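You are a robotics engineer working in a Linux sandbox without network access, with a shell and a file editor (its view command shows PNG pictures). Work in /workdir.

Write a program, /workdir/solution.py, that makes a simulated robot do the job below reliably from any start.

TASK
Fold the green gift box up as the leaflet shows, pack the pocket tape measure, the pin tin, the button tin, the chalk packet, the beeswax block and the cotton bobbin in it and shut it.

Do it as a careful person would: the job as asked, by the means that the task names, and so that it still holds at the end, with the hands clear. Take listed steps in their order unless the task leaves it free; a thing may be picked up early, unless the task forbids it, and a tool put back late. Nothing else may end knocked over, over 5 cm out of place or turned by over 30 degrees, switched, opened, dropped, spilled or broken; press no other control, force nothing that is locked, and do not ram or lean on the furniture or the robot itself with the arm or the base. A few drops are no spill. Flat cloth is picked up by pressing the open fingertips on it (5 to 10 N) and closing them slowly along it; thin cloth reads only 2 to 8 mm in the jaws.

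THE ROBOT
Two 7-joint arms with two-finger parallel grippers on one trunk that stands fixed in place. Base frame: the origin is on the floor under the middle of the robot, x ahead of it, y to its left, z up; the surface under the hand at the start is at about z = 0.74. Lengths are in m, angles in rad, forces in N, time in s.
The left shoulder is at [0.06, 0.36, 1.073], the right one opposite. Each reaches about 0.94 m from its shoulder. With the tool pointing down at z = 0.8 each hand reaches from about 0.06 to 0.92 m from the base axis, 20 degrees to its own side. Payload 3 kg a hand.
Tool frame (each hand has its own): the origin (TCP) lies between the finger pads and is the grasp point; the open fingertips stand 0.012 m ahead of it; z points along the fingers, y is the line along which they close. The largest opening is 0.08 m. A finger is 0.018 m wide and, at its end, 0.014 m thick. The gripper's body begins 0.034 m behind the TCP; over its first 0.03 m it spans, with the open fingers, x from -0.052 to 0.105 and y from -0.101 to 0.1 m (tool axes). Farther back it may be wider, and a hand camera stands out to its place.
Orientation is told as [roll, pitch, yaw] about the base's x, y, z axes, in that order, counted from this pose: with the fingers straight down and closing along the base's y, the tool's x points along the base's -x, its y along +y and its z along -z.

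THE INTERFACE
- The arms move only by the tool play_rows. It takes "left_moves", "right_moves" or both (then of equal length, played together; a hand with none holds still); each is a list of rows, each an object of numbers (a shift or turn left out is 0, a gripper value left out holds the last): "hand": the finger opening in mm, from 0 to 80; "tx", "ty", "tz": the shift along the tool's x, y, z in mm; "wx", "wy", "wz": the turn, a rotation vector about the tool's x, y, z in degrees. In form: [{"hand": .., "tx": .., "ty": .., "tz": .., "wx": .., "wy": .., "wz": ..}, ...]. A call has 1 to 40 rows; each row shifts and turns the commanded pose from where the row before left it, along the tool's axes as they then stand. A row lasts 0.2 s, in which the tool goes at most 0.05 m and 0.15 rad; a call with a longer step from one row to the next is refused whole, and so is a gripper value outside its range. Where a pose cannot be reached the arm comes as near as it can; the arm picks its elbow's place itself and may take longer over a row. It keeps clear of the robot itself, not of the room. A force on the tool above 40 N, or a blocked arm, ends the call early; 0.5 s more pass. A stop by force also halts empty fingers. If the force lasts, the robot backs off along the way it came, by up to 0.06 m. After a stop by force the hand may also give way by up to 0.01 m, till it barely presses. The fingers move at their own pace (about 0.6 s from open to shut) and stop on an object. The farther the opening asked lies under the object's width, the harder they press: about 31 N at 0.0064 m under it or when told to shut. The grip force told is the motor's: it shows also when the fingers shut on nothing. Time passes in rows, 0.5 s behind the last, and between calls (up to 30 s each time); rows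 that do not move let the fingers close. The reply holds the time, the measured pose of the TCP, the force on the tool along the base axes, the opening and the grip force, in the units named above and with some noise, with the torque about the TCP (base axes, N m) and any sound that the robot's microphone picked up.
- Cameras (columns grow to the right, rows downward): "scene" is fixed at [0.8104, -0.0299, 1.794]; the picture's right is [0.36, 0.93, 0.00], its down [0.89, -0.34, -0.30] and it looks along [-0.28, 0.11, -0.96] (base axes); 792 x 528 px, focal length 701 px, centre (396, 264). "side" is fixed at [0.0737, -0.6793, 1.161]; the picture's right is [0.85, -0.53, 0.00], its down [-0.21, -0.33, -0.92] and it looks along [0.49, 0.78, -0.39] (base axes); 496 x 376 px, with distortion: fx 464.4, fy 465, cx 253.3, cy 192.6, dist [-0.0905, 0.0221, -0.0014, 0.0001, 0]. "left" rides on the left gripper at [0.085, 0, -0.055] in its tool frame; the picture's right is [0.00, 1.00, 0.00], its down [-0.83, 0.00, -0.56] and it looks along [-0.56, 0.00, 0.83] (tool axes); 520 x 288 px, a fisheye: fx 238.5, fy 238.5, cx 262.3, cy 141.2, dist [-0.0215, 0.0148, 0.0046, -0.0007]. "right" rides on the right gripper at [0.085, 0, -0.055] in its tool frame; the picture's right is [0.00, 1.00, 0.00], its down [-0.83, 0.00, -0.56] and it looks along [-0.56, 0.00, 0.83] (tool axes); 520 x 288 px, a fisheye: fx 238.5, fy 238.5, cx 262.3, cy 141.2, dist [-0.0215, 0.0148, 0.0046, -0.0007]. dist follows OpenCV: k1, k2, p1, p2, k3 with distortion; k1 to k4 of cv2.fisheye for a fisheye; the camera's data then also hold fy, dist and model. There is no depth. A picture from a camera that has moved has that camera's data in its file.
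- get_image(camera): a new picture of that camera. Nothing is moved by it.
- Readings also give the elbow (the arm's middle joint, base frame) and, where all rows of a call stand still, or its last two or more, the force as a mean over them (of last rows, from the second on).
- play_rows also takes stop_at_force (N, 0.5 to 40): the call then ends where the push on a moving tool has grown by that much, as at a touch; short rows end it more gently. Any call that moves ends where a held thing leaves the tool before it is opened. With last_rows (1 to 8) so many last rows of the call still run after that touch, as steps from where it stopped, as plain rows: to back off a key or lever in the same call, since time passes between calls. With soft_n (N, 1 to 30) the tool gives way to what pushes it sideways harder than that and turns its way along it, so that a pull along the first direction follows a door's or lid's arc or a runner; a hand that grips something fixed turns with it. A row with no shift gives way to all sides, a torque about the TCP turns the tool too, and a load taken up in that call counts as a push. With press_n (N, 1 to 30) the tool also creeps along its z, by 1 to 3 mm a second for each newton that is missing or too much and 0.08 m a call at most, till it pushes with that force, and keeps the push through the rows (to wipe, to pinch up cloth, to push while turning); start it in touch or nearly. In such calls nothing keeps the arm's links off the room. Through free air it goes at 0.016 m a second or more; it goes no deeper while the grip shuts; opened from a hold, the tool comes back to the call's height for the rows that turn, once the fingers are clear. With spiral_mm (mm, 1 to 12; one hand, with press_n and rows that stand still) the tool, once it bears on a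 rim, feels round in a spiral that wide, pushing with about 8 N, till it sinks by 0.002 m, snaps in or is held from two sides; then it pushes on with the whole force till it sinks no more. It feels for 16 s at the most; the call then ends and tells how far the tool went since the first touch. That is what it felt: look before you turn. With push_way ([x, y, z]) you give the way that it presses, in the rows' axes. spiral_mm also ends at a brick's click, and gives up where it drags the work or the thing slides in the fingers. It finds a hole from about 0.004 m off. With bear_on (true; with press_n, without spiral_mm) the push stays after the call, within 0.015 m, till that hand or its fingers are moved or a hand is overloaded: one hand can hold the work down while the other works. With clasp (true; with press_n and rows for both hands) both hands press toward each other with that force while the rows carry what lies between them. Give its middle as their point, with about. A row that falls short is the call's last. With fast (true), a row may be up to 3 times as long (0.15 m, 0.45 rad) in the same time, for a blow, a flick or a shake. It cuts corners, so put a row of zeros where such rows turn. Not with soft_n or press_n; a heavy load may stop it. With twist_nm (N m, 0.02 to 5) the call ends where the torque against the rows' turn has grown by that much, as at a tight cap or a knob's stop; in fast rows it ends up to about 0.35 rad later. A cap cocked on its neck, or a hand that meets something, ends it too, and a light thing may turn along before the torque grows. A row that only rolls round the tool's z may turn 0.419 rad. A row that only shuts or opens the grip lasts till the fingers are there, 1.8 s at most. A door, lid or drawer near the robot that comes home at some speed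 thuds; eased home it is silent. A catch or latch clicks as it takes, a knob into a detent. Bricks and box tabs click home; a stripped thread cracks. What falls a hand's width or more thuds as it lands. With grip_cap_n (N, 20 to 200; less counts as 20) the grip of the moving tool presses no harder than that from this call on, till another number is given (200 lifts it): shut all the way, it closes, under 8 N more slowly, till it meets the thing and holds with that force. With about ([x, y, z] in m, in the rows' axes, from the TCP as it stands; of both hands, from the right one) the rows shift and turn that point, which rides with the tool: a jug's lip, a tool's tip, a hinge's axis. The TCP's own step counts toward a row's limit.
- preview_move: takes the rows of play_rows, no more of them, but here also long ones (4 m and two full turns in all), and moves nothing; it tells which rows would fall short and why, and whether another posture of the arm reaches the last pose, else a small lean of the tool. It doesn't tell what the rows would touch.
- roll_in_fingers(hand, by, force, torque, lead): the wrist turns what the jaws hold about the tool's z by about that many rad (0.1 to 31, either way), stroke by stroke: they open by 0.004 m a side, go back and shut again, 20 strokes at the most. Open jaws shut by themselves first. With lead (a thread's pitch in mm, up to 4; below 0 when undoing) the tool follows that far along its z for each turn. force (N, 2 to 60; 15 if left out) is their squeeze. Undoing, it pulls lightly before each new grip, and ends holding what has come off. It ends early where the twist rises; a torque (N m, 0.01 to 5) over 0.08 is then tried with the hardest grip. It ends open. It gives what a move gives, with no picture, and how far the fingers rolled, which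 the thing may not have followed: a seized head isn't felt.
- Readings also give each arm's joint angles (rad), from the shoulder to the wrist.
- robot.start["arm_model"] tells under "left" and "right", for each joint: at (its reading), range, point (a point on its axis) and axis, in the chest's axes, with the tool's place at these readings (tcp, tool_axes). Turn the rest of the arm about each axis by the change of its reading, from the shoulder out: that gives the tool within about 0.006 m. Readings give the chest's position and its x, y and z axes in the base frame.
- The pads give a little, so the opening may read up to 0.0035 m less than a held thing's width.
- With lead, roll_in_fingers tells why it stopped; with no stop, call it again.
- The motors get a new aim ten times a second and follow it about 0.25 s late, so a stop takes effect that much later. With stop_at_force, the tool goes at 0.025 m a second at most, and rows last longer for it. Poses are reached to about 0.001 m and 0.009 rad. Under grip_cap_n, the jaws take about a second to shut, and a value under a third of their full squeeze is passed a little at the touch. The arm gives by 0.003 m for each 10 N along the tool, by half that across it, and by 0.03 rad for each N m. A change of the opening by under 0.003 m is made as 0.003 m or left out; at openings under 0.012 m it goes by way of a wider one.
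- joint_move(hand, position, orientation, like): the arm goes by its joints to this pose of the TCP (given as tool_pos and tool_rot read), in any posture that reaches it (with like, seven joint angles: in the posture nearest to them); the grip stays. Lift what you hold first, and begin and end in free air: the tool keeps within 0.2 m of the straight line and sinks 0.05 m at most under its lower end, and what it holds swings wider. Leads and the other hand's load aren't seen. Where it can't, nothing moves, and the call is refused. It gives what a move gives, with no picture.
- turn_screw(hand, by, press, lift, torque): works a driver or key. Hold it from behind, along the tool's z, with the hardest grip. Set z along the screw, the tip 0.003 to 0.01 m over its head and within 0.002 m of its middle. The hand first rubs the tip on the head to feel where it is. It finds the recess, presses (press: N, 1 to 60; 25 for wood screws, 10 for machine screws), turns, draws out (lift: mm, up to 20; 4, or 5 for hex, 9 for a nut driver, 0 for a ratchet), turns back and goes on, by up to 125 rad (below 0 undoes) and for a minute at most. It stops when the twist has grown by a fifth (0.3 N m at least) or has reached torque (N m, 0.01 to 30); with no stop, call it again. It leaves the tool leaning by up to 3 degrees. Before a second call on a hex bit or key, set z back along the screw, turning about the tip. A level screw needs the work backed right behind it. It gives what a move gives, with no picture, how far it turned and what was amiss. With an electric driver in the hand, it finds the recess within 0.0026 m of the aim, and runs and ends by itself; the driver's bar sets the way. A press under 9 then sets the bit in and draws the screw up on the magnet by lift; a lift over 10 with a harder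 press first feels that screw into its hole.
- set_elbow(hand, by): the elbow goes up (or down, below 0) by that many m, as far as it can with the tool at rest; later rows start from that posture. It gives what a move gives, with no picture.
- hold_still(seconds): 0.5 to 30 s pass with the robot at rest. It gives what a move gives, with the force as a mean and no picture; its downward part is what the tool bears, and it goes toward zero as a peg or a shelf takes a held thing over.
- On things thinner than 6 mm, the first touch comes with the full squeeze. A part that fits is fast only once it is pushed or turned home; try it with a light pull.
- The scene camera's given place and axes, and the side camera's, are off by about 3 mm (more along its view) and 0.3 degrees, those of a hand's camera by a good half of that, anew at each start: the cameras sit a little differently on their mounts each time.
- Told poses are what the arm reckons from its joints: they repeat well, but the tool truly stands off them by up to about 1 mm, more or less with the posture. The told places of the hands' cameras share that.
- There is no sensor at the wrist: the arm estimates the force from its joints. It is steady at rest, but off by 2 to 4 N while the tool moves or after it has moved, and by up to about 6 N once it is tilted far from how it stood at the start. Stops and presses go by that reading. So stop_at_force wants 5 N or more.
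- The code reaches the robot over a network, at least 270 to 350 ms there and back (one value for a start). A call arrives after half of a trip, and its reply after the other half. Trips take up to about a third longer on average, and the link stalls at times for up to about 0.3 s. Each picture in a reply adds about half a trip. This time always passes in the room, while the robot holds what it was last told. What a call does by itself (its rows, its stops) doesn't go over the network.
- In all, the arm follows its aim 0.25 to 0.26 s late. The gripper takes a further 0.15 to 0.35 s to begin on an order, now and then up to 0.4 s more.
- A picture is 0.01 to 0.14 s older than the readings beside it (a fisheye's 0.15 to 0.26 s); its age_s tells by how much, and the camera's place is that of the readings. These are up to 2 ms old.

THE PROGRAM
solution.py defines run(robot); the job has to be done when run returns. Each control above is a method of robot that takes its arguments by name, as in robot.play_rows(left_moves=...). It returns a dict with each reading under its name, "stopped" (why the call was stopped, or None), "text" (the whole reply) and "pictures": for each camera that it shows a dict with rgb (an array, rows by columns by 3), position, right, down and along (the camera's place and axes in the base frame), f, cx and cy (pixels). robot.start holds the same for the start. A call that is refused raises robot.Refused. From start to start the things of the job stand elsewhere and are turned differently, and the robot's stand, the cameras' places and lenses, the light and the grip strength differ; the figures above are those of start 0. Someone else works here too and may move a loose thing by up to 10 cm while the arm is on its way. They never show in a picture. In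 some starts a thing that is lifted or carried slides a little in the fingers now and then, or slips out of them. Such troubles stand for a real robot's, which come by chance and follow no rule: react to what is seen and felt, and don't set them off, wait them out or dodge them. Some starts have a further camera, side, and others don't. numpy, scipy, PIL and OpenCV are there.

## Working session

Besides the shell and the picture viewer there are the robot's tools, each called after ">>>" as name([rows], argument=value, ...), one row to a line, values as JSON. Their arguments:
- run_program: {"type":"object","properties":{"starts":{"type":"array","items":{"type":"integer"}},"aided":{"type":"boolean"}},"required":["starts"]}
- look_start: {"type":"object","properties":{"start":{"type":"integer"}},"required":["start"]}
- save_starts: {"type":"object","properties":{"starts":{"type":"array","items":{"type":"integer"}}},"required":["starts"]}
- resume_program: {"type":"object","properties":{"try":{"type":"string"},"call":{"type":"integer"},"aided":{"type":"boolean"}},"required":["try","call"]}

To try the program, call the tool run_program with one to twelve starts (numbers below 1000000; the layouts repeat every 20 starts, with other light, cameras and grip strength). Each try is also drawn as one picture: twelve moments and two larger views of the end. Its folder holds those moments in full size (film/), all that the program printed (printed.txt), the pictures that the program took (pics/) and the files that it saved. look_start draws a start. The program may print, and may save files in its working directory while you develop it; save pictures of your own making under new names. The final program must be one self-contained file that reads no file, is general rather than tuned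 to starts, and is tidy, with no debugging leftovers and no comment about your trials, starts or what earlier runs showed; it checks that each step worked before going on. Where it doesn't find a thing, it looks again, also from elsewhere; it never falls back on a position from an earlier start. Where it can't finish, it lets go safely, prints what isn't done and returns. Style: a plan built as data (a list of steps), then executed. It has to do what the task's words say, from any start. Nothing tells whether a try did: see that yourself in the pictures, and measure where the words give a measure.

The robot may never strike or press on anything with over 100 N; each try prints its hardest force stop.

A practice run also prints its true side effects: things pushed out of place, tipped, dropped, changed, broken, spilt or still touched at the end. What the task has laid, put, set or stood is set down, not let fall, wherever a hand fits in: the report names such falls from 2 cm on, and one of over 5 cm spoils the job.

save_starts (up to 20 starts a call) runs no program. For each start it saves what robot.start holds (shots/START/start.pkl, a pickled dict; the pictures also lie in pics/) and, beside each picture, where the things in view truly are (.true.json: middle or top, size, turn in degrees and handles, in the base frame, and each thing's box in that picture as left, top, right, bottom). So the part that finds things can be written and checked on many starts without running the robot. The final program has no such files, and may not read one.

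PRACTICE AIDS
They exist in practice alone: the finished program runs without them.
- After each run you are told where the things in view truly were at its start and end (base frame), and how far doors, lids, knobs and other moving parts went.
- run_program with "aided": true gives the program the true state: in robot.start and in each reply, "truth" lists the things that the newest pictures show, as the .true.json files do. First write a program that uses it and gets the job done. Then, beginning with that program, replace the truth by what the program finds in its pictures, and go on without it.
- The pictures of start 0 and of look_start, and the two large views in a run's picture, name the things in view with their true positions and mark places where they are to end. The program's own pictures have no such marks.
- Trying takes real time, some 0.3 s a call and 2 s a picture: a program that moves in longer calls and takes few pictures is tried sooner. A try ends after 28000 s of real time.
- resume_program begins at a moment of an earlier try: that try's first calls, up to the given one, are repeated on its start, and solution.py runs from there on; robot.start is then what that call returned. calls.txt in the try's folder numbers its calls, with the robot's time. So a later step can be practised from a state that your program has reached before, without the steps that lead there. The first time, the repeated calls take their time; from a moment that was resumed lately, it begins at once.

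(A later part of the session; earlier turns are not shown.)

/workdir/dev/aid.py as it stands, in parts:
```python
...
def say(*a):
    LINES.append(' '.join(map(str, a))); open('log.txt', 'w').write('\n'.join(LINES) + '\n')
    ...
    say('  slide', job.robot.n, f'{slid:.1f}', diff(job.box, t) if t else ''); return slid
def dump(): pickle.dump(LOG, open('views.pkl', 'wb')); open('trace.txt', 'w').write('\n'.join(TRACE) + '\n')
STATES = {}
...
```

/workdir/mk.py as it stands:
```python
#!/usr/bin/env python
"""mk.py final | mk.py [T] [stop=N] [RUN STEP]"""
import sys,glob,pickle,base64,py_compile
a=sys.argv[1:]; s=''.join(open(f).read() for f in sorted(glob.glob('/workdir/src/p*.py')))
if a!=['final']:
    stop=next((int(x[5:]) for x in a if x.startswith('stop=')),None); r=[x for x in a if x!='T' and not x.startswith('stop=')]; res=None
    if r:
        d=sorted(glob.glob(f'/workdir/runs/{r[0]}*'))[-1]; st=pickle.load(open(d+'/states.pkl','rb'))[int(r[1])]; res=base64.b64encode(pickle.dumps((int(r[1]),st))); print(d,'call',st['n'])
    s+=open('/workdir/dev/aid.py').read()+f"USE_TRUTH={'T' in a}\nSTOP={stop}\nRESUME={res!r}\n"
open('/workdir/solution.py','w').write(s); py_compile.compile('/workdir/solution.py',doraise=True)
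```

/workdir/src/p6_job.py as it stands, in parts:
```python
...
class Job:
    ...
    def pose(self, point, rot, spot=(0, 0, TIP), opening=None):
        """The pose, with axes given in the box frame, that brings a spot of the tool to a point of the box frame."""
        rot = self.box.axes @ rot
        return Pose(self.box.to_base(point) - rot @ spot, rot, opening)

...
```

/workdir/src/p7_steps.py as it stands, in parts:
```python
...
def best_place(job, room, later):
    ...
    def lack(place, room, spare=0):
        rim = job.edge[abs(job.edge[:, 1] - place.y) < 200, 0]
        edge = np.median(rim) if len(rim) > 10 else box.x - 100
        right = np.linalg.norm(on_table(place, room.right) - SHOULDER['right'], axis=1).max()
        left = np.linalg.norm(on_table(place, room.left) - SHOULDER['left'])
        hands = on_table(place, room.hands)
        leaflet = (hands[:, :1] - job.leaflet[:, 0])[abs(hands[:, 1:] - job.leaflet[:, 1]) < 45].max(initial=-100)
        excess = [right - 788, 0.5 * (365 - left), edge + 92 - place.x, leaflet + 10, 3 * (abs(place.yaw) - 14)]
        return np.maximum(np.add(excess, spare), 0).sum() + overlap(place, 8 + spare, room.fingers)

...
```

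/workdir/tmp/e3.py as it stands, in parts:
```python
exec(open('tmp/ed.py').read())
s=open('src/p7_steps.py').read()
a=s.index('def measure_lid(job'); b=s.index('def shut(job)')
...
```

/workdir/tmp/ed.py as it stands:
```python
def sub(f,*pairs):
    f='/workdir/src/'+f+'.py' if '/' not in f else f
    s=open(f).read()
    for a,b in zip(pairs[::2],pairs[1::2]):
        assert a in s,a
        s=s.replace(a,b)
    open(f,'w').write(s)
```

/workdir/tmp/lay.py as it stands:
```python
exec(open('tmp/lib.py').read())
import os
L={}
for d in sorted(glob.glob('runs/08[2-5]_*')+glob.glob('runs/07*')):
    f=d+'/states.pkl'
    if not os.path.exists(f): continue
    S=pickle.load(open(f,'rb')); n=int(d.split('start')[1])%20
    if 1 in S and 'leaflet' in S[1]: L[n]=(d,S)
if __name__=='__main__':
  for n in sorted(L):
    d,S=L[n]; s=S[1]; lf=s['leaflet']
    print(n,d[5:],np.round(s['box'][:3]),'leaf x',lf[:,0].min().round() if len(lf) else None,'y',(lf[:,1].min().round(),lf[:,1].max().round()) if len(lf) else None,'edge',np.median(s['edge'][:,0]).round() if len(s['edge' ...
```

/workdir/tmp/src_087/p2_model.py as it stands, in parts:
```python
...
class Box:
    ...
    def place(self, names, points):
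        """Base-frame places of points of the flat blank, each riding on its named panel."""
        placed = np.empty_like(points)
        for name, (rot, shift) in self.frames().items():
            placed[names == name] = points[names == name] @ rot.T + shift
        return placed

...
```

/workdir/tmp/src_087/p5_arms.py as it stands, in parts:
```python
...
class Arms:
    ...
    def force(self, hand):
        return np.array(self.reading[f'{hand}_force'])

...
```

```bash
cd /workdir && python - <<'E'
exec(open('tmp/ed.py').read())
sub('p7_steps','''        excess = [right - 788, 0.5 * (365 - left), edge + 92 - place.x, leaflet + 10, 3 * (abs(place.yaw) - 14)]
''','''        excess = [right - 788, 0.5 * (365 - left), 0.5 * (405 - place.x), edge + 92 - place.x, leaflet + 10,
                  3 * (abs(place.yaw) - 14)]
''')
E
sed -i "s#'runs/08\[2-5\]_\*'#'runs/08[2-7]_*'#" tmp/lay.py; time python tmp/room.py; cat tmp/fake.py | head -50
```

```text
0 [570. 202.  -5.] -> [440 240   0] -> [450 150   4] R 771 L 380 391 gap 35 edge 166 leaf 1342
1 [545. 175.  33.] -> [460 240  -4] -> [510 120   4] R 771 L 409 446 gap 39 edge 226 leaf 25
2 [576. 107.   1.] -> [480 120   0] -> [480 120   0] R 768 L 434 436 gap 158 edge 148 leaf 32
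3 [624. 159.  13.] -> [500 195  -4] -> [490 120   0] R 773 L 450 446 gap 98 edge 107 leaf 88
4 [506. 113. -20.] -> [490 120   0] -> [490 120   0] R 773 L 444 446 gap 156 edge 158 leaf 1284
5 [589. 189. -25.] -> [530  90   0] -> [530  90   0] R 766 L 490 484 gap 78 edge 99 leaf 175
6 [464.  37.  12.] -> [420  75  -8] -> [420 150   0] R 770 L 409 380 gap 188 edge 187 leaf 39
7 [570.  37.   1.] -> [490  60   4] -> [490  60   4] R 709 L 454 425 gap 176 edge 107 leaf 32
8 [389. 112.   7.] -> [440 135   0] -> [440 135   0] R 764 L 392 398 gap 142 edge 210 leaf 1334
9 [562. 165.  25.] -> [480 240  -8] -> [490 120   0] R 773 L 438 446 gap 50 edge 107 leaf 115
10 [542. 231. -51.] -> [450 150   4] -> [450 150   4] R 771 L 389 391 gap 75 edge 115 leaf 1342
11 [502.  94.   2.] -> [502.  94.   2.] -> [502.  94.   2.] R 750 L 459 448 gap 105 edge 167 leaf 1280
12 [485. 120.  23.] -> [490 120   0] -> [490 120   0] R 773 L 444 446 gap 150 edge 206 leaf 1284
13 [601. 270.  30.] -> [510 240 -12] -> [540 135  12] R 774 L 477 439 gap 37 edge 109 leaf 227
14 [476. 194.  17.] -> [430 165   0] -> [430 165   0] R 788 L 376 393 gap 131 edge 146 leaf 80
15 [636. 103.   8.] -> [530  90   0] -> [530  90   0] R 766 L 490 484 gap 155 edge 198 leaf 32
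16 [511. 206.  19.] -> [420 210  -4] -> [450 165   8] R 774 L 370 374 gap 70 edge 166 leaf 34
17 [465. 269.  -9.] -> [465. 269.  -9.] -> [440 135   0] R 764 L 426 398 gap 31 edge 114 leaf 115
18 [570. 181.  12.] -> [490 255 -12] -> [490 150   8] R 777 L 458 411 gap 43 edge 107 leaf 1322
19 [464. 168.   8.] -> [464. 168.   8.] -> [464. 168.   8.] R 783 L 392 390 gap 147 edge 147 leaf 316
"""kinematic dry run: which poses are out of reach, smallest hand gap"""
exec(open('tmp/lib.py').read())
sys.path.insert(0,'dev'); sys.path.insert(0,'tmp'); import kin, geo, sw
ST=pickle.load(open('shots/11/start.pkl','rb')); ARM={h:kin.Arm(ST,h) for h in OTHER}
Arms.bear=lambda *a:None
class Fake:
    Refused=RuntimeError
    def __init__(s,gaps): s.start=ST; s.r={**ST,'text':'heard: click, click','stopped':None}; s.q={h:np.array(ST[h+'_joint angles']) for h in OTHER}; s.bad={}; s.what=''; s.gaps=gaps; s.n=0; s.info={}; s.rows=0
    def upd(s,h):
        s.r[h+'_joint angles']=s.q[h].copy(); s.r[h+'_elbow']=ARM[h].fk(s.q[h])[2][3]
    def joint_move(s,hand,position,orientation,like):
        R=Rotation.from_euler('xyz',orientation).as_matrix()@DOWN
        s.q[hand],e=ARM[hand].ik(np.array(like),np.array(position),R); assert e<1e-3,e
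        s.r[hand+'_tool_pos']=np.array(position); s.r[hand+'_tool_rot']=orientation; s.upd(hand); s.info.setdefault(s.what,{}).setdefault('jm',[]).append(hand[0]); return dict(s.r)
    def play_rows(s,**kw):
        s.n+=1; rows={h:kw.get(h+'_moves',[]) for h in OTHER}; s.rows+=max(map(len,rows.values()))
        for h in OTHER:
            p=np.array(s.r[h+'_tool_pos']); R=Rotation.from_euler('xyz',s.r[h+'_tool_rot']).as_matrix()@DOWN
            for k,r in enumerate(rows[h]):
                assert np.linalg.norm([r['tx'],r['ty'],r['tz']])<=50 and np.linalg.norm([r['wx'],r['wy'],r['wz']])<8.5
                p=p+R@[r['tx'],r['ty'],r['tz']]/1000; R=R@turn([r['wx'],r['wy'],r['wz']],1)
                if 'hand' in r: s.r[h+'_grip_width']=max(r['hand'],getattr(s,'width',6))/1000
                if k%2==1 or k==len(rows[h])-1:
                    s.q[h],e=ARM[h].ik(s.q[h],p,R,12)
                    if e>0.003: s.bad[s.what+' '+h[0]]=max(s.bad.get(s.what+' '+h[0],0),round(e*1000))
                    I=s.info.setdefault(s.what,{}); I.setdefault(h,[]).append(sw.swivel(h,s.q[h])[0])
                    I.setdefault('lim'+h[0],[]).append(np.minimum(s.q[h]-ARM[h].rng[:,0],ARM[h].rng[:,1]-s.q[h]))
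                    I.setdefault('g',[]).append(kin.gap(ARM['left'].caps(s.q['left']),ARM['right'].caps(s.q['right']))[0]*1000)
                    if s.gaps:
                        o=OTHER[h]; po=np.array(s.r[o+'_tool_pos'])
                        if np.linalg.norm(p-po)<0.3:
                            g=geo.handgap(p*1000,R,s.r[h+'_grip_width']*1000,po*1000,Rotation.from_euler('xyz',s.r[o+'_tool_rot']).as_matrix()@DOWN,s.r[o+'_grip_width']*1000)
                            if g[0]<28: s.bad[s.what+' gap']=min(s.bad.get(s.what+' gap',(99,)),g)
            s.r[h+'_tool_pos']=p; s.r[h+'_tool_rot']=Rotation.from_matrix(R@DOWN).as_euler('xyz'); s.upd(h)
        return dict(s.r)
    def set_elbow(s,hand,by):
        import fam
        p,R,P,A=ARM[hand].fk(s.q[hand]); F=[q for q in fam.family(s.q[hand],p,R) if sw.swivel(hand,q)[0]>0]
        s.q[hand]=min(F,key=lambda q:abs(ARM[hand].fk(q)[2][3][2]-P[3][2]-by)); s.upd(hand); return dict(s.r)
    def hold_still(s,**k): return dict(s.r)
THR=110
measure_slide=lambda j:6; covered=lambda j:True
class NoView:
    is_card=None
    def marks(s,*a): return np.zeros(3)
def dry(x,y,yaw,gaps=False):
    f=Fake(gaps); job=Job(f); job.box=Box(x,y,yaw); st={}
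    def look(hand,*ch,**k):
        for c in ch: job.expect({c:st.get(c,0)})
    job.look=look; job.view=lambda c:NoView()
real	1m21.640s
user	1m21.540s
sys	0m0.043s
```

```bash
cd /workdir && python - <<'E'
s=open('dev/aid.py').read()
if '_ft' not in s:
    s=s.replace("def dump():","""_ft = feel_table
def feel_table(job, hand, pose):
    h = _ft(job, hand, pose); say('  table', job.robot.n, f'{h:.1f} {job.arms.pose(hand).pos[2] - pose.pos[2]:.1f} F{job.arms.force(hand)[2]:.0f}'); return h
def dump():""")
    open('dev/aid.py','w').write(s)
E
sed -n 50,80p tmp/fake.py; python tmp/fake.py 440 135 0 2>&1 | tail -30 | cut -c1-160; ./mk.py && rm -rf tmp/src_088 && cp -r src tmp/src_088
```

```text
    job.look=look; job.view=lambda c:NoView()
    job.station('left',PARKED['left']); job.station('right',PARKED['right'])
    for n,step in enumerate(PLAN):
        f.what=str(n)
        if step.action is survey: continue
        try:
            eo=job.arms.left_elbow_out(); f.info.setdefault(f.what,{})['eo']=round(eo)
            if eo<THR or eo>290 and step.hold!=job.holding: job.take_hold(None); job.arms.rest('left')
            job.take_hold(step.hold)
            if step.action is make_room:
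                job.take_hold(None); job.station('right',PARKED['right']); job.station('left',SLIDE_VIEW); job.arms.lower_elbow('left'); job.arms.travel('left',job.pose((103, 214, CARD + 2), heading(0), opening=76)); job.station('left',SLIDE_VIEW)
            elif step.action is fold:
                h,sta,name,push,top,least=step.arguments; job.station(h,sta); push(job,h,name,top,6.5,**step.options); job.station(h,sta); st[name]=0.58*top-3; job.expect(st)
            elif step.action is raise_back:
                n=[0]
                def lk(hand,*c,**k): job.expect({'back wall':43*n[0]}); n[0]=1
                job.look=lk; step.action(job,*step.arguments); job.look=lambda *a,**k:None
            elif step.action is pack:
                th=step.arguments[0]; f.width=th.size[1]; job.arms.travel('right',Pose(np.array([550,-150,760.]),heading(45),th.size[1])); put(job,th,th.size[1]); f.width=6; job.station('right',TOP_VIEW)
            elif step.action is fold_front:
                job.arms.clicks=0; f.r['text']=''; 
                try: step.action(job,*step.arguments)
                except Trouble: pass
            else: step.action(job,*step.arguments)
        except Trouble as t: f.bad[step.what+' T']=str(t)
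    o=[]
    for k,I in f.info.items():
        o.append(f"{k}:eo{I.get('eo')}"+''.join(f" {h[0]}{min(I[h]):.0f}..{max(I[h]):.0f}"+(lambda m:f'(q{m.argmin()+1} {m.min():.2f})' if m.min()<0.1 else '')(np.min(I['lim'+h[0]],0)) for h in OTHER if h in I)+(f" g{min(I['g']):.0f}" if 'g' in I and min(I['g'])<60 else '')+(' JM'+''.join(I['jm']) if 'jm' in I else ''))
    return f.bad,' | '.join(o)
if __name__=='__main__':
    a=list(map(float,sys.argv[1:]))
[440.0, 135.0, 0.0]
{'10 gap': (18, 'body', 'black'), '12 gap': (16, 'black', 'body')}
:eoNone l0..4 r-2..0 | 1:eo20 l6..80 r0..0 JMl | 2:eo315 l24..91 r0..13 JMl | 3:eo180 r-1..13 | 4:eo180 l22..35 r0..15 | 5:eo167 r11..29 | 6:eo167 r8..16 | 7:eo
```

>>> run_program(starts=[262,263,264,265,266,267,268,270,271,274,275,278], aided=true)

```text
start 262: the program ran to its end; ended at 945 s after 374 calls; force stops 0; side effects: none; picture: runs/088_start262/film.png
truly, at the start (base frame, m): green gift box middle [0.576, 0.108, 0.741], turned 1.0 degrees; pocket tape measure middle [0.693, -0.277, 0.749], turned 45.0 degrees; green gift box inside top [0.576, 0.11, 0.743], turned 1.0 degrees; pin tin middle [0.445, -0.156, 0.748], turned 139.0 degrees; button tin middle [0.591, -0.237, 0.749], turned -126.0 degrees; chalk packet middle [0.522, -0.208, 0.748], turned -87.0 degrees; beeswax block middle [0.703, -0.094, 0.749], turned -170.0 degrees; cotton bobbin middle [0.497, -0.316, 0.749], turned -149.0 degrees; green gift box right side middle [0.693, 0.109, 0.741], turned to 0.0 degrees (shut 90.0, open 0.0); green gift box back wall middle [0.575, 0.215, 0.741], turned to -0.0 degrees (shut 90.0, open 0.0); green gift box right back ear middle [0.692, 0.215, 0.741], turned to 0.0 degrees (shut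 90.0, open 0.0); leaflet middle [0.844, 0.187, 0.873], turned -79.0 degrees; green gift box front wall middle [0.578, 0.001, 0.741], turned to -0.0 degrees (shut 90.0, open 0.0); green gift box right front ear middle [0.694, 0.002, 0.741], turned to -0.0 degrees (shut 90.0, open 0.0); green gift box lid middle [0.574, 0.316, 0.741], turned to 0.0 degrees (shut 90.0, open 0.0); green gift box right lid wing middle [0.681, 0.321, 0.741], turned to 0.0 degrees (shut 90.0, open 0.0)
truly, at the end (base frame, m): green gift box middle [0.489, 0.123, 0.741], turned 2.0 degrees; pocket tape measure middle [0.439, 0.092, 0.752], turned 48.0 degrees; green gift box inside top [0.489, 0.124, 0.743], turned 2.0 degrees; pin tin middle [0.431, 0.155, 0.751], turned -88.0 degrees; button tin middle [0.544, 0.092, 0.752], turned -151.0 degrees; chalk packet middle [0.526, 0.161, 0.751], turned -88.0 degrees; beeswax block middle [0.486, 0.162, 0.752], turned -88.0 degrees; cotton bobbin middle [0.49, 0.101, 0.752], turned -148.0 degrees; green gift box wall top middle [0.492, 0.044, 0.792], turned to 83.8 degrees (shut 90.0, open 0.0); green gift box front wall middle [0.492, 0.041, 0.767], turned to 89.5 degrees (shut 90.0, open 0.0); green gift box inner wall middle [0.492, 0.048, 0.768], turned to 95.3 degrees (shut 90.0, open 0.0); green gift box lid flap middle [0.492, 0.052, 0.766], turned to 85.4 degrees (shut 90.0, open 0.0); green gift box left front ear middle [0.43, 0.042, 0.767], turned to 89.6 degrees (shut 90.0, open 0.0); green gift box right front ear middle [0.554, 0.046, 0.767], turned to 89.6 degrees (shut 90.0, open 0.0); green gift box lid middle [0.489, 0.13, 0.789], turned to 94.3 degrees (shut 90.0, open 0.0); green gift box left lid wing middle [0.402, 0.124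, 0.77], turned to 90.8 degrees (shut 90.0, open 0.0)
truly, parts that move: green gift box right side turns from 90 (shut) to 0 (open) degrees: 0 at the start, 0 to 140.3 on the way, 89.6 at the end; green gift box back wall turns from 90 (shut) to 0 (open) degrees: -0 at the start, -0.6 to 90.5 on the way, 87.6 at the end; green gift box right back ear turns from 90 (shut) to 0 (open) degrees: 0 at the start, -8.9 to 143.8 on the way, 89.6 at the end; green gift box front wall turns from 90 (shut) to 0 (open) degrees: -0 at the start, -0 to 91.6 on the way, 89.5 at the end; green gift box right front ear turns from 90 (shut) to 0 (open) degrees: -0 at the start, -8.6 to 141.2 on the way, 89.6 at the end; green gift box lid turns from 90 (shut) to 0 (open) degrees: 0 at the start, 0 to 94.3 on the way, 94.3 at the end; green gift box right lid wing turns from 90 (shut) to 0 (open) degrees: 0 at the start, 0 to 154.8 on the way, 90.2 at the end; green gift box left back ear turns from 90 (shut) to 0 (open) degrees: 0 at the start, -9.7 to 143.1 on the way, 89.6 at the end
pack the chalk packet: stopped in row 1 (right hand): the held thing left the tool; the commanded pose is now 
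done

start 263: the program ran to its end; ended at 1004 s after 414 calls; force stops 0; side effects: none; picture: runs/088_start263/film.png
truly, at the start (base frame, m): green gift box middle [0.625, 0.158, 0.741], turned 13.0 degrees; pocket tape measure middle [0.491, -0.087, 0.749], turned -138.0 degrees; green gift box inside top [0.625, 0.16, 0.743], turned 13.0 degrees; pin tin middle [0.487, -0.184, 0.748], turned 106.0 degrees; button tin middle [0.834, -0.129, 0.749], turned -76.0 degrees; chalk packet middle [0.72, -0.155, 0.748], turned 31.0 degrees; beeswax block middle [0.637, -0.157, 0.749], turned 89.0 degrees; cotton bobbin middle [0.629, -0.264, 0.749], turned 112.0 degrees; green gift box back wall middle [0.602, 0.262, 0.741], turned to -0.0 degrees (shut 90.0, open 0.0); green gift box left back ear middle [0.488, 0.236, 0.741], turned to 0.0 degrees (shut 90.0, open 0.0); green gift box left side middle [0.511, 0.133, 0.741], turned to 0.0 degrees (shut 90.0, open 0.0); green gift box lid middle [0.58, 0.361, 0.741], turned to 0.0 degrees (shut 90.0, open 0.0); green gift box left lid wing middle [0.475, 0.341, 0.741], turned to 0.0 degrees (shut 90.0, open 0.0); green gift box front wall middle [0.648, 0.054, 0.741], turned to -0.0 degrees (shut 90.0, open 0.0); green gift box right back ear middle [0.716, 0.287, 0.741], turned to 0.0 degrees (shut 90.0, open 0.0); green gift box right side middle [0.739, 0.183, 0.741], turned to 0.0 degrees (shut 90.0, open 0.0)
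truly, at the end (base frame, m): green gift box middle [0.508, 0.128, 0.741], turned -2.0 degrees; pocket tape measure middle [0.457, 0.101, 0.752], turned -137.0 degrees; green gift box inside top [0.508, 0.13, 0.743], turned -2.0 degrees; pin tin middle [0.453, 0.166, 0.751], turned 88.0 degrees; button tin middle [0.561, 0.096, 0.752], turned -66.0 degrees; chalk packet middle [0.568, 0.162, 0.751], turned 87.0 degrees; beeswax block middle [0.51, 0.171, 0.752], turned 88.0 degrees; cotton bobbin middle [0.508, 0.107, 0.752], turned 115.0 degrees; green gift box wall top middle [0.504, 0.049, 0.792], turned to 80.6 degrees (shut 90.0, open 0.0); green gift box front wall middle [0.504, 0.046, 0.767], turned to 89.5 degrees (shut 90.0, open 0.0); green gift box inner wall middle [0.504, 0.053, 0.768], turned to 98.4 degrees (shut 90.0, open 0.0); green gift box lid flap middle [0.505, 0.058, 0.767], turned to 86.0 degrees (shut 90.0, open 0.0); green gift box right front ear middle [0.567, 0.047, 0.767], turned to 89.6 degrees (shut 90.0, open 0.0); green gift box left front ear middle [0.442, 0.052, 0.767], turned to 89.6 degrees (shut 90.0, open 0.0); green gift box lid middle [0.508, 0.135, 0.79], turned to 93.8 degrees (shut 90.0, open 0.0); green gift box right lid wing middle [0.594, 0.129, 0.77], turned to 91.4 degrees (shut 90.0, open 0.0)
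truly, parts that move: green gift box back wall turns from 90 (shut) to 0 (open) degrees: -0 at the start, -0.3 to 90.5 on the way, 87.6 at the end; green gift box left back ear turns from 90 (shut) to 0 (open) degrees: 0 at the start, -10.7 to 142.8 on the way, 89.4 at the end; green gift box left side turns from 90 (shut) to 0 (open) degrees: 0 at the start, 0 to 141.2 on the way, 89.4 at the end; green gift box lid turns from 90 (shut) to 0 (open) degrees: 0 at the start, 0 to 93.8 on the way, 93.8 at the end; green gift box left lid wing turns from 90 (shut) to 0 (open) degrees: 0 at the start, 0 to 167.8 on the way, 98.5 at the end; green gift box front wall turns from 90 (shut) to 0 (open) degrees: -0 at the start, -0 to 91.6 on the way, 89.5 at the end; green gift box right back ear turns from 90 (shut) to 0 (open) degrees: 0 at the start, -5.3 to 142.4 on the way, 89.5 at the end; green gift box right side turns from 90 (shut) to 0 (open) degrees: 0 at the start, 0 to 138.1 on the way, 89.4 at the end
done

start 264: the program ran to its end; ended at 959 s after 379 calls; force stops 1, the hardest at 40 N; side effects: none; picture: runs/088_start264/film.png
truly, at the start (base frame, m): green gift box middle [0.505, 0.113, 0.741], turned -20.0 degrees; pocket tape measure middle [0.377, -0.201, 0.749], turned -119.0 degrees; green gift box inside top [0.505, 0.114, 0.743], turned -20.0 degrees; pin tin middle [0.681, -0.375, 0.748], turned -20.0 degrees; button tin middle [0.495, -0.259, 0.749], turned -167.0 degrees; chalk packet middle [0.603, -0.255, 0.748], turned -126.0 degrees; beeswax block middle [0.451, -0.399, 0.749], turned 111.0 degrees; cotton bobbin middle [0.535, -0.14, 0.749], turned 131.0 degrees; green gift box front wall middle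 [0.468, 0.012, 0.741], turned to -0.0 degrees (shut 90.0, open 0.0); green gift box wall top middle [0.459, -0.014, 0.741], turned to -0.0 degrees (shut 90.0, open 0.0); green gift box right front ear middle [0.577, -0.028, 0.741], turned to -0.0 degrees (shut 90.0, open 0.0); green gift box inner wall middle [0.449, -0.041, 0.741], turned to -0.0 degrees (shut 90.0, open 0.0); green gift box right side middle [0.614, 0.073, 0.741], turned to 0.0 degrees (shut 90.0, open 0.0); green gift box left front ear middle [0.359, 0.052, 0.741], turned to -0.0 degrees (shut 90.0, open 0.0); green gift box left side middle [0.395, 0.153, 0.741], turned to 0.0 degrees (shut 90.0, open 0.0); green gift box back wall middle [0.541, 0.213, 0.741], turned to -0.0 degrees (shut 90.0, open 0.0)
truly, at the end (base frame, m): green gift box middle [0.499, 0.067, 0.741], turned -3.0 degrees; pocket tape measure middle [0.443, 0.036, 0.752], turned -117.0 degrees; green gift box inside top [0.499, 0.068, 0.743], turned -3.0 degrees; pin tin middle [0.442, 0.111, 0.751], turned 86.0 degrees; button tin middle [0.55, 0.032, 0.752], turned -161.0 degrees; chalk packet middle [0.557, 0.102, 0.751], turned -93.0 degrees; beeswax block middle [0.5, 0.11, 0.752], turned -94.0 degrees; cotton bobbin middle [0.499, 0.047, 0.752], turned 138.0 degrees; green gift box wall top middle [0.494, -0.012, 0.792], turned to 81.2 degrees (shut 90.0, open 0.0); green gift box front wall middle [0.494, -0.015, 0.767], turned to 89.5 degrees (shut 90.0, open 0.0); green gift box inner wall middle [0.494, -0.008, 0.768], turned to 97.9 degrees (shut 90.0, open 0.0); green gift box lid flap middle [0.494, -0.003, 0.766], turned to 85.6 degrees (shut 90.0, open 0.0); green gift box left front ear middle [0.432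, -0.008, 0.767], turned to 89.6 degrees (shut 90.0, open 0.0); green gift box right front ear middle [0.556, -0.015, 0.767], turned to 89.6 degrees (shut 90.0, open 0.0); green gift box lid middle [0.499, 0.074, 0.789], turned to 94.2 degrees (shut 90.0, open 0.0); green gift box left lid wing middle [0.411, 0.076, 0.77], turned to 88.5 degrees (shut 90.0, open 0.0)
truly, parts that move: green gift box front wall turns from 90 (shut) to 0 (open) degrees: -0 at the start, -0 to 92.4 on the way, 89.5 at the end; green gift box wall top turns from 90 (shut) to 0 (open) degrees: -0 at the start, -0 to 97.1 on the way, 81.2 at the end; green gift box right front ear turns from 90 (shut) to 0 (open) degrees: -0 at the start, -8.2 to 138 on the way, 89.6 at the end; green gift box inner wall turns from 90 (shut) to 0 (open) degrees: -0 at the start, -0 to 103.3 on the way, 97.9 at the end; green gift box right side turns from 90 (shut) to 0 (open) degrees: 0 at the start, 0 to 140.1 on the way, 89.5 at the end; green gift box left front ear turns from 90 (shut) to 0 (open) degrees: -0 at the start, -6.7 to 139.7 on the way, 89.6 at the end; green gift box left side turns from 90 (shut) to 0 (open) degrees: 0 at the start, 0 to 139.2 on the way, 89.5 at the end; green gift box back wall turns from 90 (shut) to 0 (open) degrees: -0 at the start, -0.2 to 90.5 on the way, 87.6 at the end
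raise the back wall: stopped in row 30 (right hand): the force on the tool passed its limit at 40 N (the readi
done

start 265: the program ran to its end; ended at 933 s after 381 calls; force stops 0; side effects: none; picture: runs/088_start265/film.png
truly, at the start (base frame, m): green gift box middle [0.588, 0.19, 0.741], turned -24.0 degrees; pocket tape measure middle [0.598, -0.141, 0.749], turned -120.0 degrees; green gift box inside top [0.589, 0.192, 0.743], turned -24.0 degrees; pin tin middle [0.531, -0.336, 0.748], turned 17.0 degrees; button tin middle [0.805, -0.175, 0.749], turned -117.0 degrees; chalk packet middle [0.804, -0.089, 0.748], turned -71.0 degrees; beeswax block middle [0.726, 0.011, 0.749], turned -131.0 degrees; cotton bobbin middle [0.64, -0.227, 0.749], turned -21.0 degrees; green gift box right side middle [0.694, 0.142, 0.741], turned to 0.0 degrees (shut 90.0, open 0.0); green gift box back wall middle [0.632, 0.288, 0.741], turned to -0.0 degrees (shut 90.0, open 0.0); green gift box right back ear middle [0.738, 0.239, 0.741], turned to 0.0 degrees (shut 90.0, open 0.0); green gift box front wall middle [0.544, 0.093, 0.741], turned to -0.0 degrees (shut 90.0, open 0.0); green gift box right front ear middle [0.65, 0.044, 0.741], turned to -0.0 degrees (shut 90.0, open 0.0); green gift box wall top middle [0.532, 0.067, 0.741], turned to -0.0 degrees (shut 90.0, open 0.0); green gift box left side middle [0.482, 0.238, 0.741], turned to 0.0 degrees (shut 90.0, open 0.0); green gift box inner wall middle [0.521, 0.042, 0.741], turned to -0.0 degrees (shut 90.0, open 0.0)
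truly, at the end (base frame, m): green gift box middle [0.537, 0.094, 0.741], turned -1.0 degrees; pocket tape measure middle [0.486, 0.067, 0.752], turned -111.0 degrees; green gift box inside top [0.537, 0.096, 0.743], turned -1.0 degrees; pin tin middle [0.481, 0.134, 0.751], turned 89.0 degrees; button tin middle [0.59, 0.059, 0.752], turned -117.0 degrees; chalk packet middle [0.595, 0.13, 0.751], turned -91.0 degrees; beeswax block middle [0.538, 0.135, 0.752], turned -93.0 degrees; cotton bobbin middle [0.538, 0.075, 0.752], turned -15.0 degrees; green gift box wall top middle [0.535, 0.016, 0.792], turned to 81.1 degrees (shut 90.0, open 0.0); green gift box front wall middle [0.535, 0.012, 0.767], turned to 89.5 degrees (shut 90.0, open 0.0); green gift box inner wall middle [0.535, 0.02, 0.768], turned to 98.0 degrees (shut 90.0, open 0.0); green gift box lid flap middle [0.536, 0.024, 0.766], turned to 85.7 degrees (shut 90.0, open 0.0); green gift box right front ear middle [0.598, 0.014, 0.767], turned to 89.6 degrees (shut 90.0, open 0.0); green gift box left front ear middle [0.473, 0.017, 0.767], turned to 89.6 degrees (shut 90.0, open 0.0); green gift box lid middle [0.537, 0.101, 0.789], turned to 94.1 degrees (shut 90.0, open 0.0); green gift box right lid wing middle [0.624, 0.097, 0.77], turned to 90.0 degrees (shut 90.0, open 0.0)
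truly, parts that move: green gift box right side turns from 90 (shut) to 0 (open) degrees: 0 at the start, 0 to 139.3 on the way, 89.5 at the end; green gift box back wall turns from 90 (shut) to 0 (open) degrees: -0 at the start, -0.7 to 90.5 on the way, 87.7 at the end; green gift box right back ear turns from 90 (shut) to 0 (open) degrees: 0 at the start, -6.9 to 145.3 on the way, 89.4 at the end; green gift box front wall turns from 90 (shut) to 0 (open) degrees: -0 at the start, -0 to 92.2 on the way, 89.5 at the end; green gift box right front ear turns from 90 (shut) to 0 (open) degrees: -0 at the start, -6.7 to 139.7 on the way, 89.6 at the end; green gift box wall top turns from 90 (shut) to 0 (open) degrees: -0 at the start, -0 to 97.2 on the way, 81.1 at the end; green gift box left side turns from 90 (shut) to 0 (open) degrees: 0 at the start, -0.8 to 141.4 on the way, 89.5 at the end; green gift box inner wall turns from 90 (shut) to 0 (open) degrees: -0 at the start, -0 to 107.5 on the way, 98 at the end
pack the pocket tape measure: stopped in row 6 (right hand): the held thing left the tool; the commanded pose 
done

start 266: the program ran to its end; ended at 1016 s after 408 calls; force stops 1, the hardest at 40 N; side effects: none; picture: runs/088_start266/film.png
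truly, at the start (base frame, m): green gift box middle [0.466, 0.037, 0.741], turned 12.0 degrees; pocket tape measure middle [0.6, -0.256, 0.749], turned 162.0 degrees; green gift box inside top [0.466, 0.039, 0.743], turned 12.0 degrees; pin tin middle [0.304, -0.157, 0.748], turned -22.0 degrees; button tin middle [0.35, -0.27, 0.749], turned 56.0 degrees; chalk packet middle [0.502, -0.253, 0.748], turned 55.0 degrees; beeswax block middle [0.417, -0.348, 0.749], turned 55.0 degrees; cotton bobbin middle [0.514, -0.385, 0.749], turned 59.0 degrees; green gift box right side middle [0.581, 0.062, 0.741], turned to 0.0 degrees (shut 90.0, open 0.0); leaflet middle [0.759, 0.191, 0.873], turned -79.0 degrees; green gift box right front ear middle [0.603, -0.043, 0.741], turned to -0.0 degrees (shut 90.0, open 0.0); green gift box right back ear middle [0.558, 0.166, 0.741], turned to 0.0 degrees (shut 90.0, open 0.0); green gift box front wall middle [0.489, -0.067, 0.741], turned to -0.0 degrees (shut 90.0, open 0.0); green gift box wall top middle [0.495, -0.095, 0.741], turned to -0.0 degrees (shut 90.0, open 0.0); green gift box back wall middle [0.444, 0.142, 0.741], turned to -0.0 degrees (shut 90.0, open 0.0); green gift box inner wall middle [0.501, -0.122, 0.741], turned to -0.0 degrees (shut 90.0, open 0.0)
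truly, at the end (base frame, m): green gift box middle [0.435, 0.054, 0.741], turned 0.0 degrees; pocket tape measure middle [0.386, 0.025, 0.752], turned 153.0 degrees; green gift box inside top [0.435, 0.056, 0.743], turned 0.0 degrees; pin tin middle [0.379, 0.092, 0.751], turned 90.0 degrees; button tin middle [0.49, 0.022, 0.752], turned 61.0 degrees; chalk packet middle [0.494, 0.092, 0.751], turned 90.0 degrees; beeswax block middle [0.437, 0.095, 0.752], turned 90.0 degrees; cotton bobbin middle [0.438, 0.034, 0.752], turned 51.0 degrees; green gift box wall top middle [0.435, -0.025, 0.792], turned to 84.1 degrees (shut 90.0, open 0.0); green gift box front wall middle [0.435, -0.028, 0.767], turned to 89.5 degrees (shut 90.0, open 0.0); green gift box inner wall middle [0.435, -0.021, 0.768], turned to 95.1 degrees (shut 90.0, open 0.0); green gift box lid flap middle [0.435, -0.016, 0.765], turned to 85.3 degrees (shut 90.0, open 0.0); green gift box right front ear middle [0.498, -0.025, 0.767], turned to 89.6 degrees (shut 90.0, open 0.0); green gift box left front ear middle [0.373, -0.024, 0.767], turned to 89.6 degrees (shut 90.0, open 0.0); green gift box lid middle [0.435, 0.061, 0.789], turned to 94.4 degrees (shut 90.0, open 0.0); green gift box right lid wing middle [0.522, 0.058, 0.769], turned to 90.4 degrees (shut 90.0, open 0.0)
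truly, parts that move: green gift box right side turns from 90 (shut) to 0 (open) degrees: 0 at the start, 0 to 139.6 on the way, 89.6 at the end; green gift box right front ear turns from 90 (shut) to 0 (open) degrees: -0 at the start, -7.2 to 140.7 on the way, 89.6 at the end; green gift box right back ear turns from 90 (shut) to 0 (open) degrees: 0 at the start, -7.5 to 145 on the way, 89.6 at the end; green gift box front wall turns from 90 (shut) to 0 (open) degrees: -0 at the start, -0 to 91.6 on the way, 89.5 at the end; green gift box wall top turns from 90 (shut) to 0 (open) degrees: -0 at the start, -0 to 97.1 on the way, 84.1 at the end; green gift box back wall turns from 90 (shut) to 0 (open) degrees: -0 at the start, -1 to 90.5 on the way, 87.6 at the end; green gift box inner wall turns from 90 (shut) to 0 (open) degrees: -0 at the start, -0 to 109.7 on the way, 95.1 at the end; green gift box lid flap turns from 90 (shut) to 0 (open) degrees: 0 at the start, 0 to 102 on the way, 85.3 at the end
raise the back wall: stopped in row 5 (right hand): the force on the tool passed its limit at 40 N (the readin
done

start 267: the program ran to its end; ended at 968 s after 389 calls; force stops 1, the hardest at 40 N; side effects: none; picture: runs/088_start267/film.png
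truly, at the start (base frame, m): green gift box middle [0.569, 0.038, 0.741], turned 1.0 degrees; pocket tape measure middle [0.498, -0.224, 0.749], turned -35.0 degrees; green gift box inside top [0.569, 0.04, 0.743], turned 1.0 degrees; pin tin middle [0.685, -0.32, 0.748], turned 176.0 degrees; button tin middle [0.643, -0.215, 0.749], turned -112.0 degrees; chalk packet middle [0.756, -0.197, 0.748], turned -85.0 degrees; beeswax block middle [0.773, -0.332, 0.749], turned 100.0 degrees; cotton bobbin middle [0.772, -0.104, 0.749], turned -104.0 degrees; green gift box left side middle [0.452, 0.037, 0.741], turned to 0.0 degrees (shut 90.0, open 0.0); green gift box left back ear middle [0.451, 0.143, 0.741], turned to 0.0 degrees (shut 90.0, open 0.0); green gift box left front ear middle [0.453, -0.071, 0.741], turned to -0.0 degrees (shut 90.0, open 0.0); green gift box back wall middle [0.567, 0.145, 0.741], turned to -0.0 degrees (shut 90.0, open 0.0); green gift box left lid wing middle [0.46, 0.248, 0.741], turned to 0.0 degrees (shut 90.0, open 0.0); green gift box front wall middle [0.57, -0.069, 0.741], turned to -0.0 degrees (shut 90.0, open 0.0); green gift box wall top middle [0.57, -0.097, 0.741], turned to -0.0 degrees (shut 90.0, open 0.0); green gift box inner wall middle [0.571, -0.125, 0.741], turned to -0.0 degrees (shut 90.0, open 0.0)
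truly, at the end (base frame, m): green gift box middle [0.524, 0.016, 0.741], turned 6.0 degrees; pocket tape measure middle [0.478, -0.019, 0.752], turned -38.0 degrees; green gift box inside top [0.524, 0.018, 0.743], turned 6.0 degrees; pin tin middle [0.463, 0.043, 0.751], turned -84.0 degrees; button tin middle [0.579, -0.01, 0.752], turned -111.0 degrees; chalk packet middle [0.575, 0.057, 0.751], turned -83.0 degrees; beeswax block middle [0.517, 0.056, 0.752], turned 96.0 degrees; cotton bobbin middle [0.526, -0.007, 0.752], turned -98.0 degrees; green gift box wall top middle [0.533, -0.062, 0.792], turned to 84.7 degrees (shut 90.0, open 0.0); green gift box front wall middle [0.533, -0.065, 0.767], turned to 89.5 degrees (shut 90.0, open 0.0); green gift box inner wall middle [0.532, -0.058, 0.768], turned to 94.5 degrees (shut 90.0, open 0.0); green gift box lid flap middle [0.532, -0.054, 0.765], turned to 85.2 degrees (shut 90.0, open 0.0); green gift box right front ear middle [0.595, -0.055, 0.767], turned to 89.6 degrees (shut 90.0, open 0.0); green gift box left front ear middle [0.471, -0.068, 0.767], turned to 89.6 degrees (shut 90.0, open 0.0); green gift box lid middle [0.524, 0.023, 0.789], turned to 94.4 degrees (shut 90.0, open 0.0); green gift box right lid wing middle [0.61, 0.03, 0.769], turned to 90.3 degrees (shut 90.0, open 0.0)
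truly, parts that move: green gift box left side turns from 90 (shut) to 0 (open) degrees: 0 at the start, 0 to 141.3 on the way, 89.6 at the end; green gift box left back ear turns from 90 (shut) to 0 (open) degrees: 0 at the start, -11.1 to 145.7 on the way, 89.4 at the end; green gift box left front ear turns from 90 (shut) to 0 (open) degrees: -0 at the start, -10.9 to 139.3 on the way, 89.6 at the end; green gift box back wall turns from 90 (shut) to 0 (open) degrees: -0 at the start, -0.4 to 90.5 on the way, 87.6 at the end; green gift box left lid wing turns from 90 (shut) to 0 (open) degrees: 0 at the start, 0 to 167.8 on the way, 97.8 at the end; green gift box front wall turns from 90 (shut) to 0 (open) degrees: -0 at the start, -0 to 90.5 on the way, 89.5 at the end; green gift box wall top turns from 90 (shut) to 0 (open) degrees: -0 at the start, -0 to 96.7 on the way, 84.7 at the end; green gift box inner wall turns from 90 (shut) to 0 (open) degrees: -0 at the start, -0 to 105 on the way, 94.5 at the end
raise the back wall: stopped in row 3 (right hand): the force on the tool passed its limit at 40 N (the readin
done

start 268: the program ran to its end; ended at 994 s after 394 calls; force stops 1, the hardest at 40 N; side effects: none; picture: runs/088_start268/film.png
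truly, at the start (base frame, m): green gift box middle [0.39, 0.113, 0.741], turned 7.0 degrees; pocket tape measure middle [0.475, -0.134, 0.749], turned 127.0 degrees; green gift box inside top [0.389, 0.115, 0.743], turned 7.0 degrees; pin tin middle [0.318, -0.18, 0.748], turned -145.0 degrees; button tin middle [0.539, -0.347, 0.749], turned 169.0 degrees; chalk packet middle [0.567, -0.261, 0.748], turned -68.0 degrees; beeswax block middle [0.568, -0.111, 0.749], turned -63.0 degrees; cotton bobbin middle [0.379, -0.286, 0.749], turned 94.0 degrees; green gift box front wall middle [0.403, 0.007, 0.741], turned to -0.0 degrees (shut 90.0, open 0.0); green gift box wall top middle [0.406, -0.021, 0.741], turned to -0.0 degrees (shut 90.0, open 0.0); green gift box inner wall middle [0.41, -0.048, 0.741], turned to -0.0 degrees (shut 90.0, open 0.0); green gift box right front ear middle [0.519, 0.021, 0.741], turned to -0.0 degrees (shut 90.0, open 0.0); green gift box right side middle [0.505, 0.128, 0.741], turned to 0.0 degrees (shut 90.0, open 0.0); green gift box left front ear middle [0.287, -0.008, 0.741], turned to -0.0 degrees (shut 90.0, open 0.0); green gift box left side middle [0.274, 0.099, 0.741], turned to 0.0 degrees (shut 90.0, open 0.0); green gift box back wall middle [0.376, 0.219, 0.741], turned to -0.0 degrees (shut 90.0, open 0.0)
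truly, at the end (base frame, m): green gift box middle [0.436, -0.012, 0.741], turned 0.0 degrees; pocket tape measure middle [0.387, -0.04, 0.752], turned 135.0 degrees; green gift box inside top [0.436, -0.01, 0.743], turned 0.0 degrees; pin tin middle [0.38, 0.024, 0.751], turned -91.0 degrees; button tin middle [0.49, -0.043, 0.752], turned 171.0 degrees; chalk packet middle [0.494, 0.024, 0.751], turned 90.0 degrees; beeswax block middle [0.437, 0.031, 0.752], turned -90.0 degrees; cotton bobbin middle [0.437, -0.032, 0.752], turned 100.0 degrees; green gift box wall top middle [0.436, -0.09, 0.792], turned to 82.2 degrees (shut 90.0, open 0.0); green gift box front wall middle [0.436, -0.093, 0.767], turned to 89.5 degrees (shut 90.0, open 0.0); green gift box inner wall middle [0.436, -0.086, 0.768], turned to 96.9 degrees (shut 90.0, open 0.0); green gift box lid flap middle [0.436, -0.082, 0.768], turned to 86.3 degrees (shut 90.0, open 0.0); green gift box right front ear middle [0.498, -0.09, 0.767], turned to 89.6 degrees (shut 90.0, open 0.0); green gift box left front ear middle [0.373, -0.09, 0.767], turned to 89.6 degrees (shut 90.0, open 0.0); green gift box lid middle [0.436, -0.005, 0.79], turned to 93.5 degrees (shut 90.0, open 0.0); green gift box right lid wing middle [0.523, -0.008, 0.771], turned to 90.7 degrees (shut 90.0, open 0.0)
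truly, parts that move: green gift box front wall turns from 90 (shut) to 0 (open) degrees: -0 at the start, -0 to 91 on the way, 89.5 at the end; green gift box wall top turns from 90 (shut) to 0 (open) degrees: -0 at the start, -0 to 96.7 on the way, 82.2 at the end; green gift box inner wall turns from 90 (shut) to 0 (open) degrees: -0 at the start, -0 to 109.3 on the way, 96.9 at the end; green gift box right front ear turns from 90 (shut) to 0 (open) degrees: -0 at the start, -6.4 to 139.6 on the way, 89.6 at the end; green gift box right side turns from 90 (shut) to 0 (open) degrees: 0 at the start, 0 to 138.9 on the way, 89.4 at the end; green gift box left front ear turns from 90 (shut) to 0 (open) degrees: -0 at the start, -10.8 to 139 on the way, 89.6 at the end; green gift box left side turns from 90 (shut) to 0 (open) degrees: 0 at the start, 0 to 141.3 on the way, 89.4 at the end; green gift box back wall turns from 90 (shut) to 0 (open) degrees: -0 at the start, -0.2 to 90.5 on the way, 87.6 at the end
raise the back wall: stopped in row 13 (right hand): the force on the tool passed its limit at 40 N (the readi
raise the back wall: the card is not where the fingers should bear on it
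done

start 270: the program ran to its end; ended at 935 s after 370 calls; force stops 0; side effects: none; picture: runs/088_start270/film.png
truly, at the start (base frame, m): green gift box middle [0.541, 0.23, 0.741], turned -50.0 degrees; pocket tape measure middle [0.407, -0.094, 0.749], turned -110.0 degrees; green gift box inside top [0.542, 0.231, 0.743], turned -50.0 degrees; pin tin middle [0.464, -0.187, 0.748], turned -94.0 degrees; button tin middle [0.603, -0.043, 0.749], turned -29.0 degrees; chalk packet middle [0.648, 0.033, 0.748], turned 9.0 degrees; beeswax block middle [0.53, -0.216, 0.749], turned -94.0 degrees; cotton bobbin middle [0.616, -0.239, 0.749], turned -122.0 degrees; green gift box back wall middle [0.623, 0.298, 0.741], turned to -0.0 degrees (shut 90.0, open 0.0); green gift box left back ear middle [0.548, 0.388, 0.741], turned to 0.0 degrees (shut 90.0, open 0.0); green gift box left side middle [0.466, 0.32, 0.741], turned to 0.0 degrees (shut 90.0, open 0.0); green gift box right back ear middle [0.697, 0.208, 0.741], turned to 0.0 degrees (shut 90.0, open 0.0); green gift box lid middle [0.701, 0.363, 0.741], turned to 0.0 degrees (shut 90.0, open 0.0); green gift box right side middle [0.615, 0.14, 0.741], turned to 0.0 degrees (shut 90.0, open 0.0); green gift box left lid wing middle [0.636, 0.447, 0.741], turned to 0.0 degrees (shut 90.0, open 0.0); green gift box front wall middle [0.458, 0.162, 0.741], turned to -0.0 degrees (shut 90.0, open 0.0)
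truly, at the end (base frame, m): green gift box middle [0.448, 0.143, 0.741], turned -4.0 degrees; pocket tape measure middle [0.396, 0.12, 0.752], turned -121.0 degrees; green gift box inside top [0.448, 0.144, 0.743], turned -4.0 degrees; pin tin middle [0.395, 0.183, 0.751], turned -94.0 degrees; button tin middle [0.499, 0.105, 0.752], turned -31.0 degrees; chalk packet middle [0.507, 0.175, 0.751], turned 85.0 degrees; beeswax block middle [0.449, 0.184, 0.752], turned -94.0 degrees; cotton bobbin middle [0.447, 0.123, 0.752], turned -119.0 degrees; green gift box wall top middle [0.442, 0.064, 0.792], turned to 81.6 degrees (shut 90.0, open 0.0); green gift box front wall middle [0.441, 0.061, 0.767], turned to 89.5 degrees (shut 90.0, open 0.0); green gift box inner wall middle [0.442, 0.068, 0.768], turned to 97.5 degrees (shut 90.0, open 0.0); green gift box lid flap middle [0.442, 0.073, 0.766], turned to 85.5 degrees (shut 90.0, open 0.0); green gift box right front ear middle [0.504, 0.06, 0.767], turned to 89.6 degrees (shut 90.0, open 0.0); green gift box left front ear middle [0.38, 0.069, 0.767], turned to 89.6 degrees (shut 90.0, open 0.0); green gift box lid middle [0.448, 0.15, 0.789], turned to 94.3 degrees (shut 90.0, open 0.0); green gift box left lid wing middle [0.364, 0.153, 0.77], turned to 98.2 degrees (shut 90.0, open 0.0)
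truly, parts that move: green gift box back wall turns from 90 (shut) to 0 (open) degrees: -0 at the start, -0.5 to 90.5 on the way, 87.6 at the end; green gift box left back ear turns from 90 (shut) to 0 (open) degrees: 0 at the start, -10.3 to 143.8 on the way, 89.5 at the end; green gift box left side turns from 90 (shut) to 0 (open) degrees: 0 at the start, -0.1 to 140.9 on the way, 89.6 at the end; green gift box right back ear turns from 90 (shut) to 0 (open) degrees: 0 at the start, -6.9 to 145 on the way, 89.6 at the end; green gift box lid turns from 90 (shut) to 0 (open) degrees: 0 at the start, 0 to 94.3 on the way, 94.3 at the end; green gift box right side turns from 90 (shut) to 0 (open) degrees: 0 at the start, 0 to 139.3 on the way, 89.6 at the end; green gift box left lid wing turns from 90 (shut) to 0 (open) degrees: 0 at the start, 0 to 167.9 on the way, 98.2 at the end; green gift box front wall turns from 90 (shut) to 0 (open) degrees: -0 at the start, -0 to 91.5 on the way, 89.5 at the end
done

start 271: the program ran to its end; ended at 1009 s after 406 calls; force stops 3, the hardest at 40 N; side effects: none; picture: runs/088_start271/film.png
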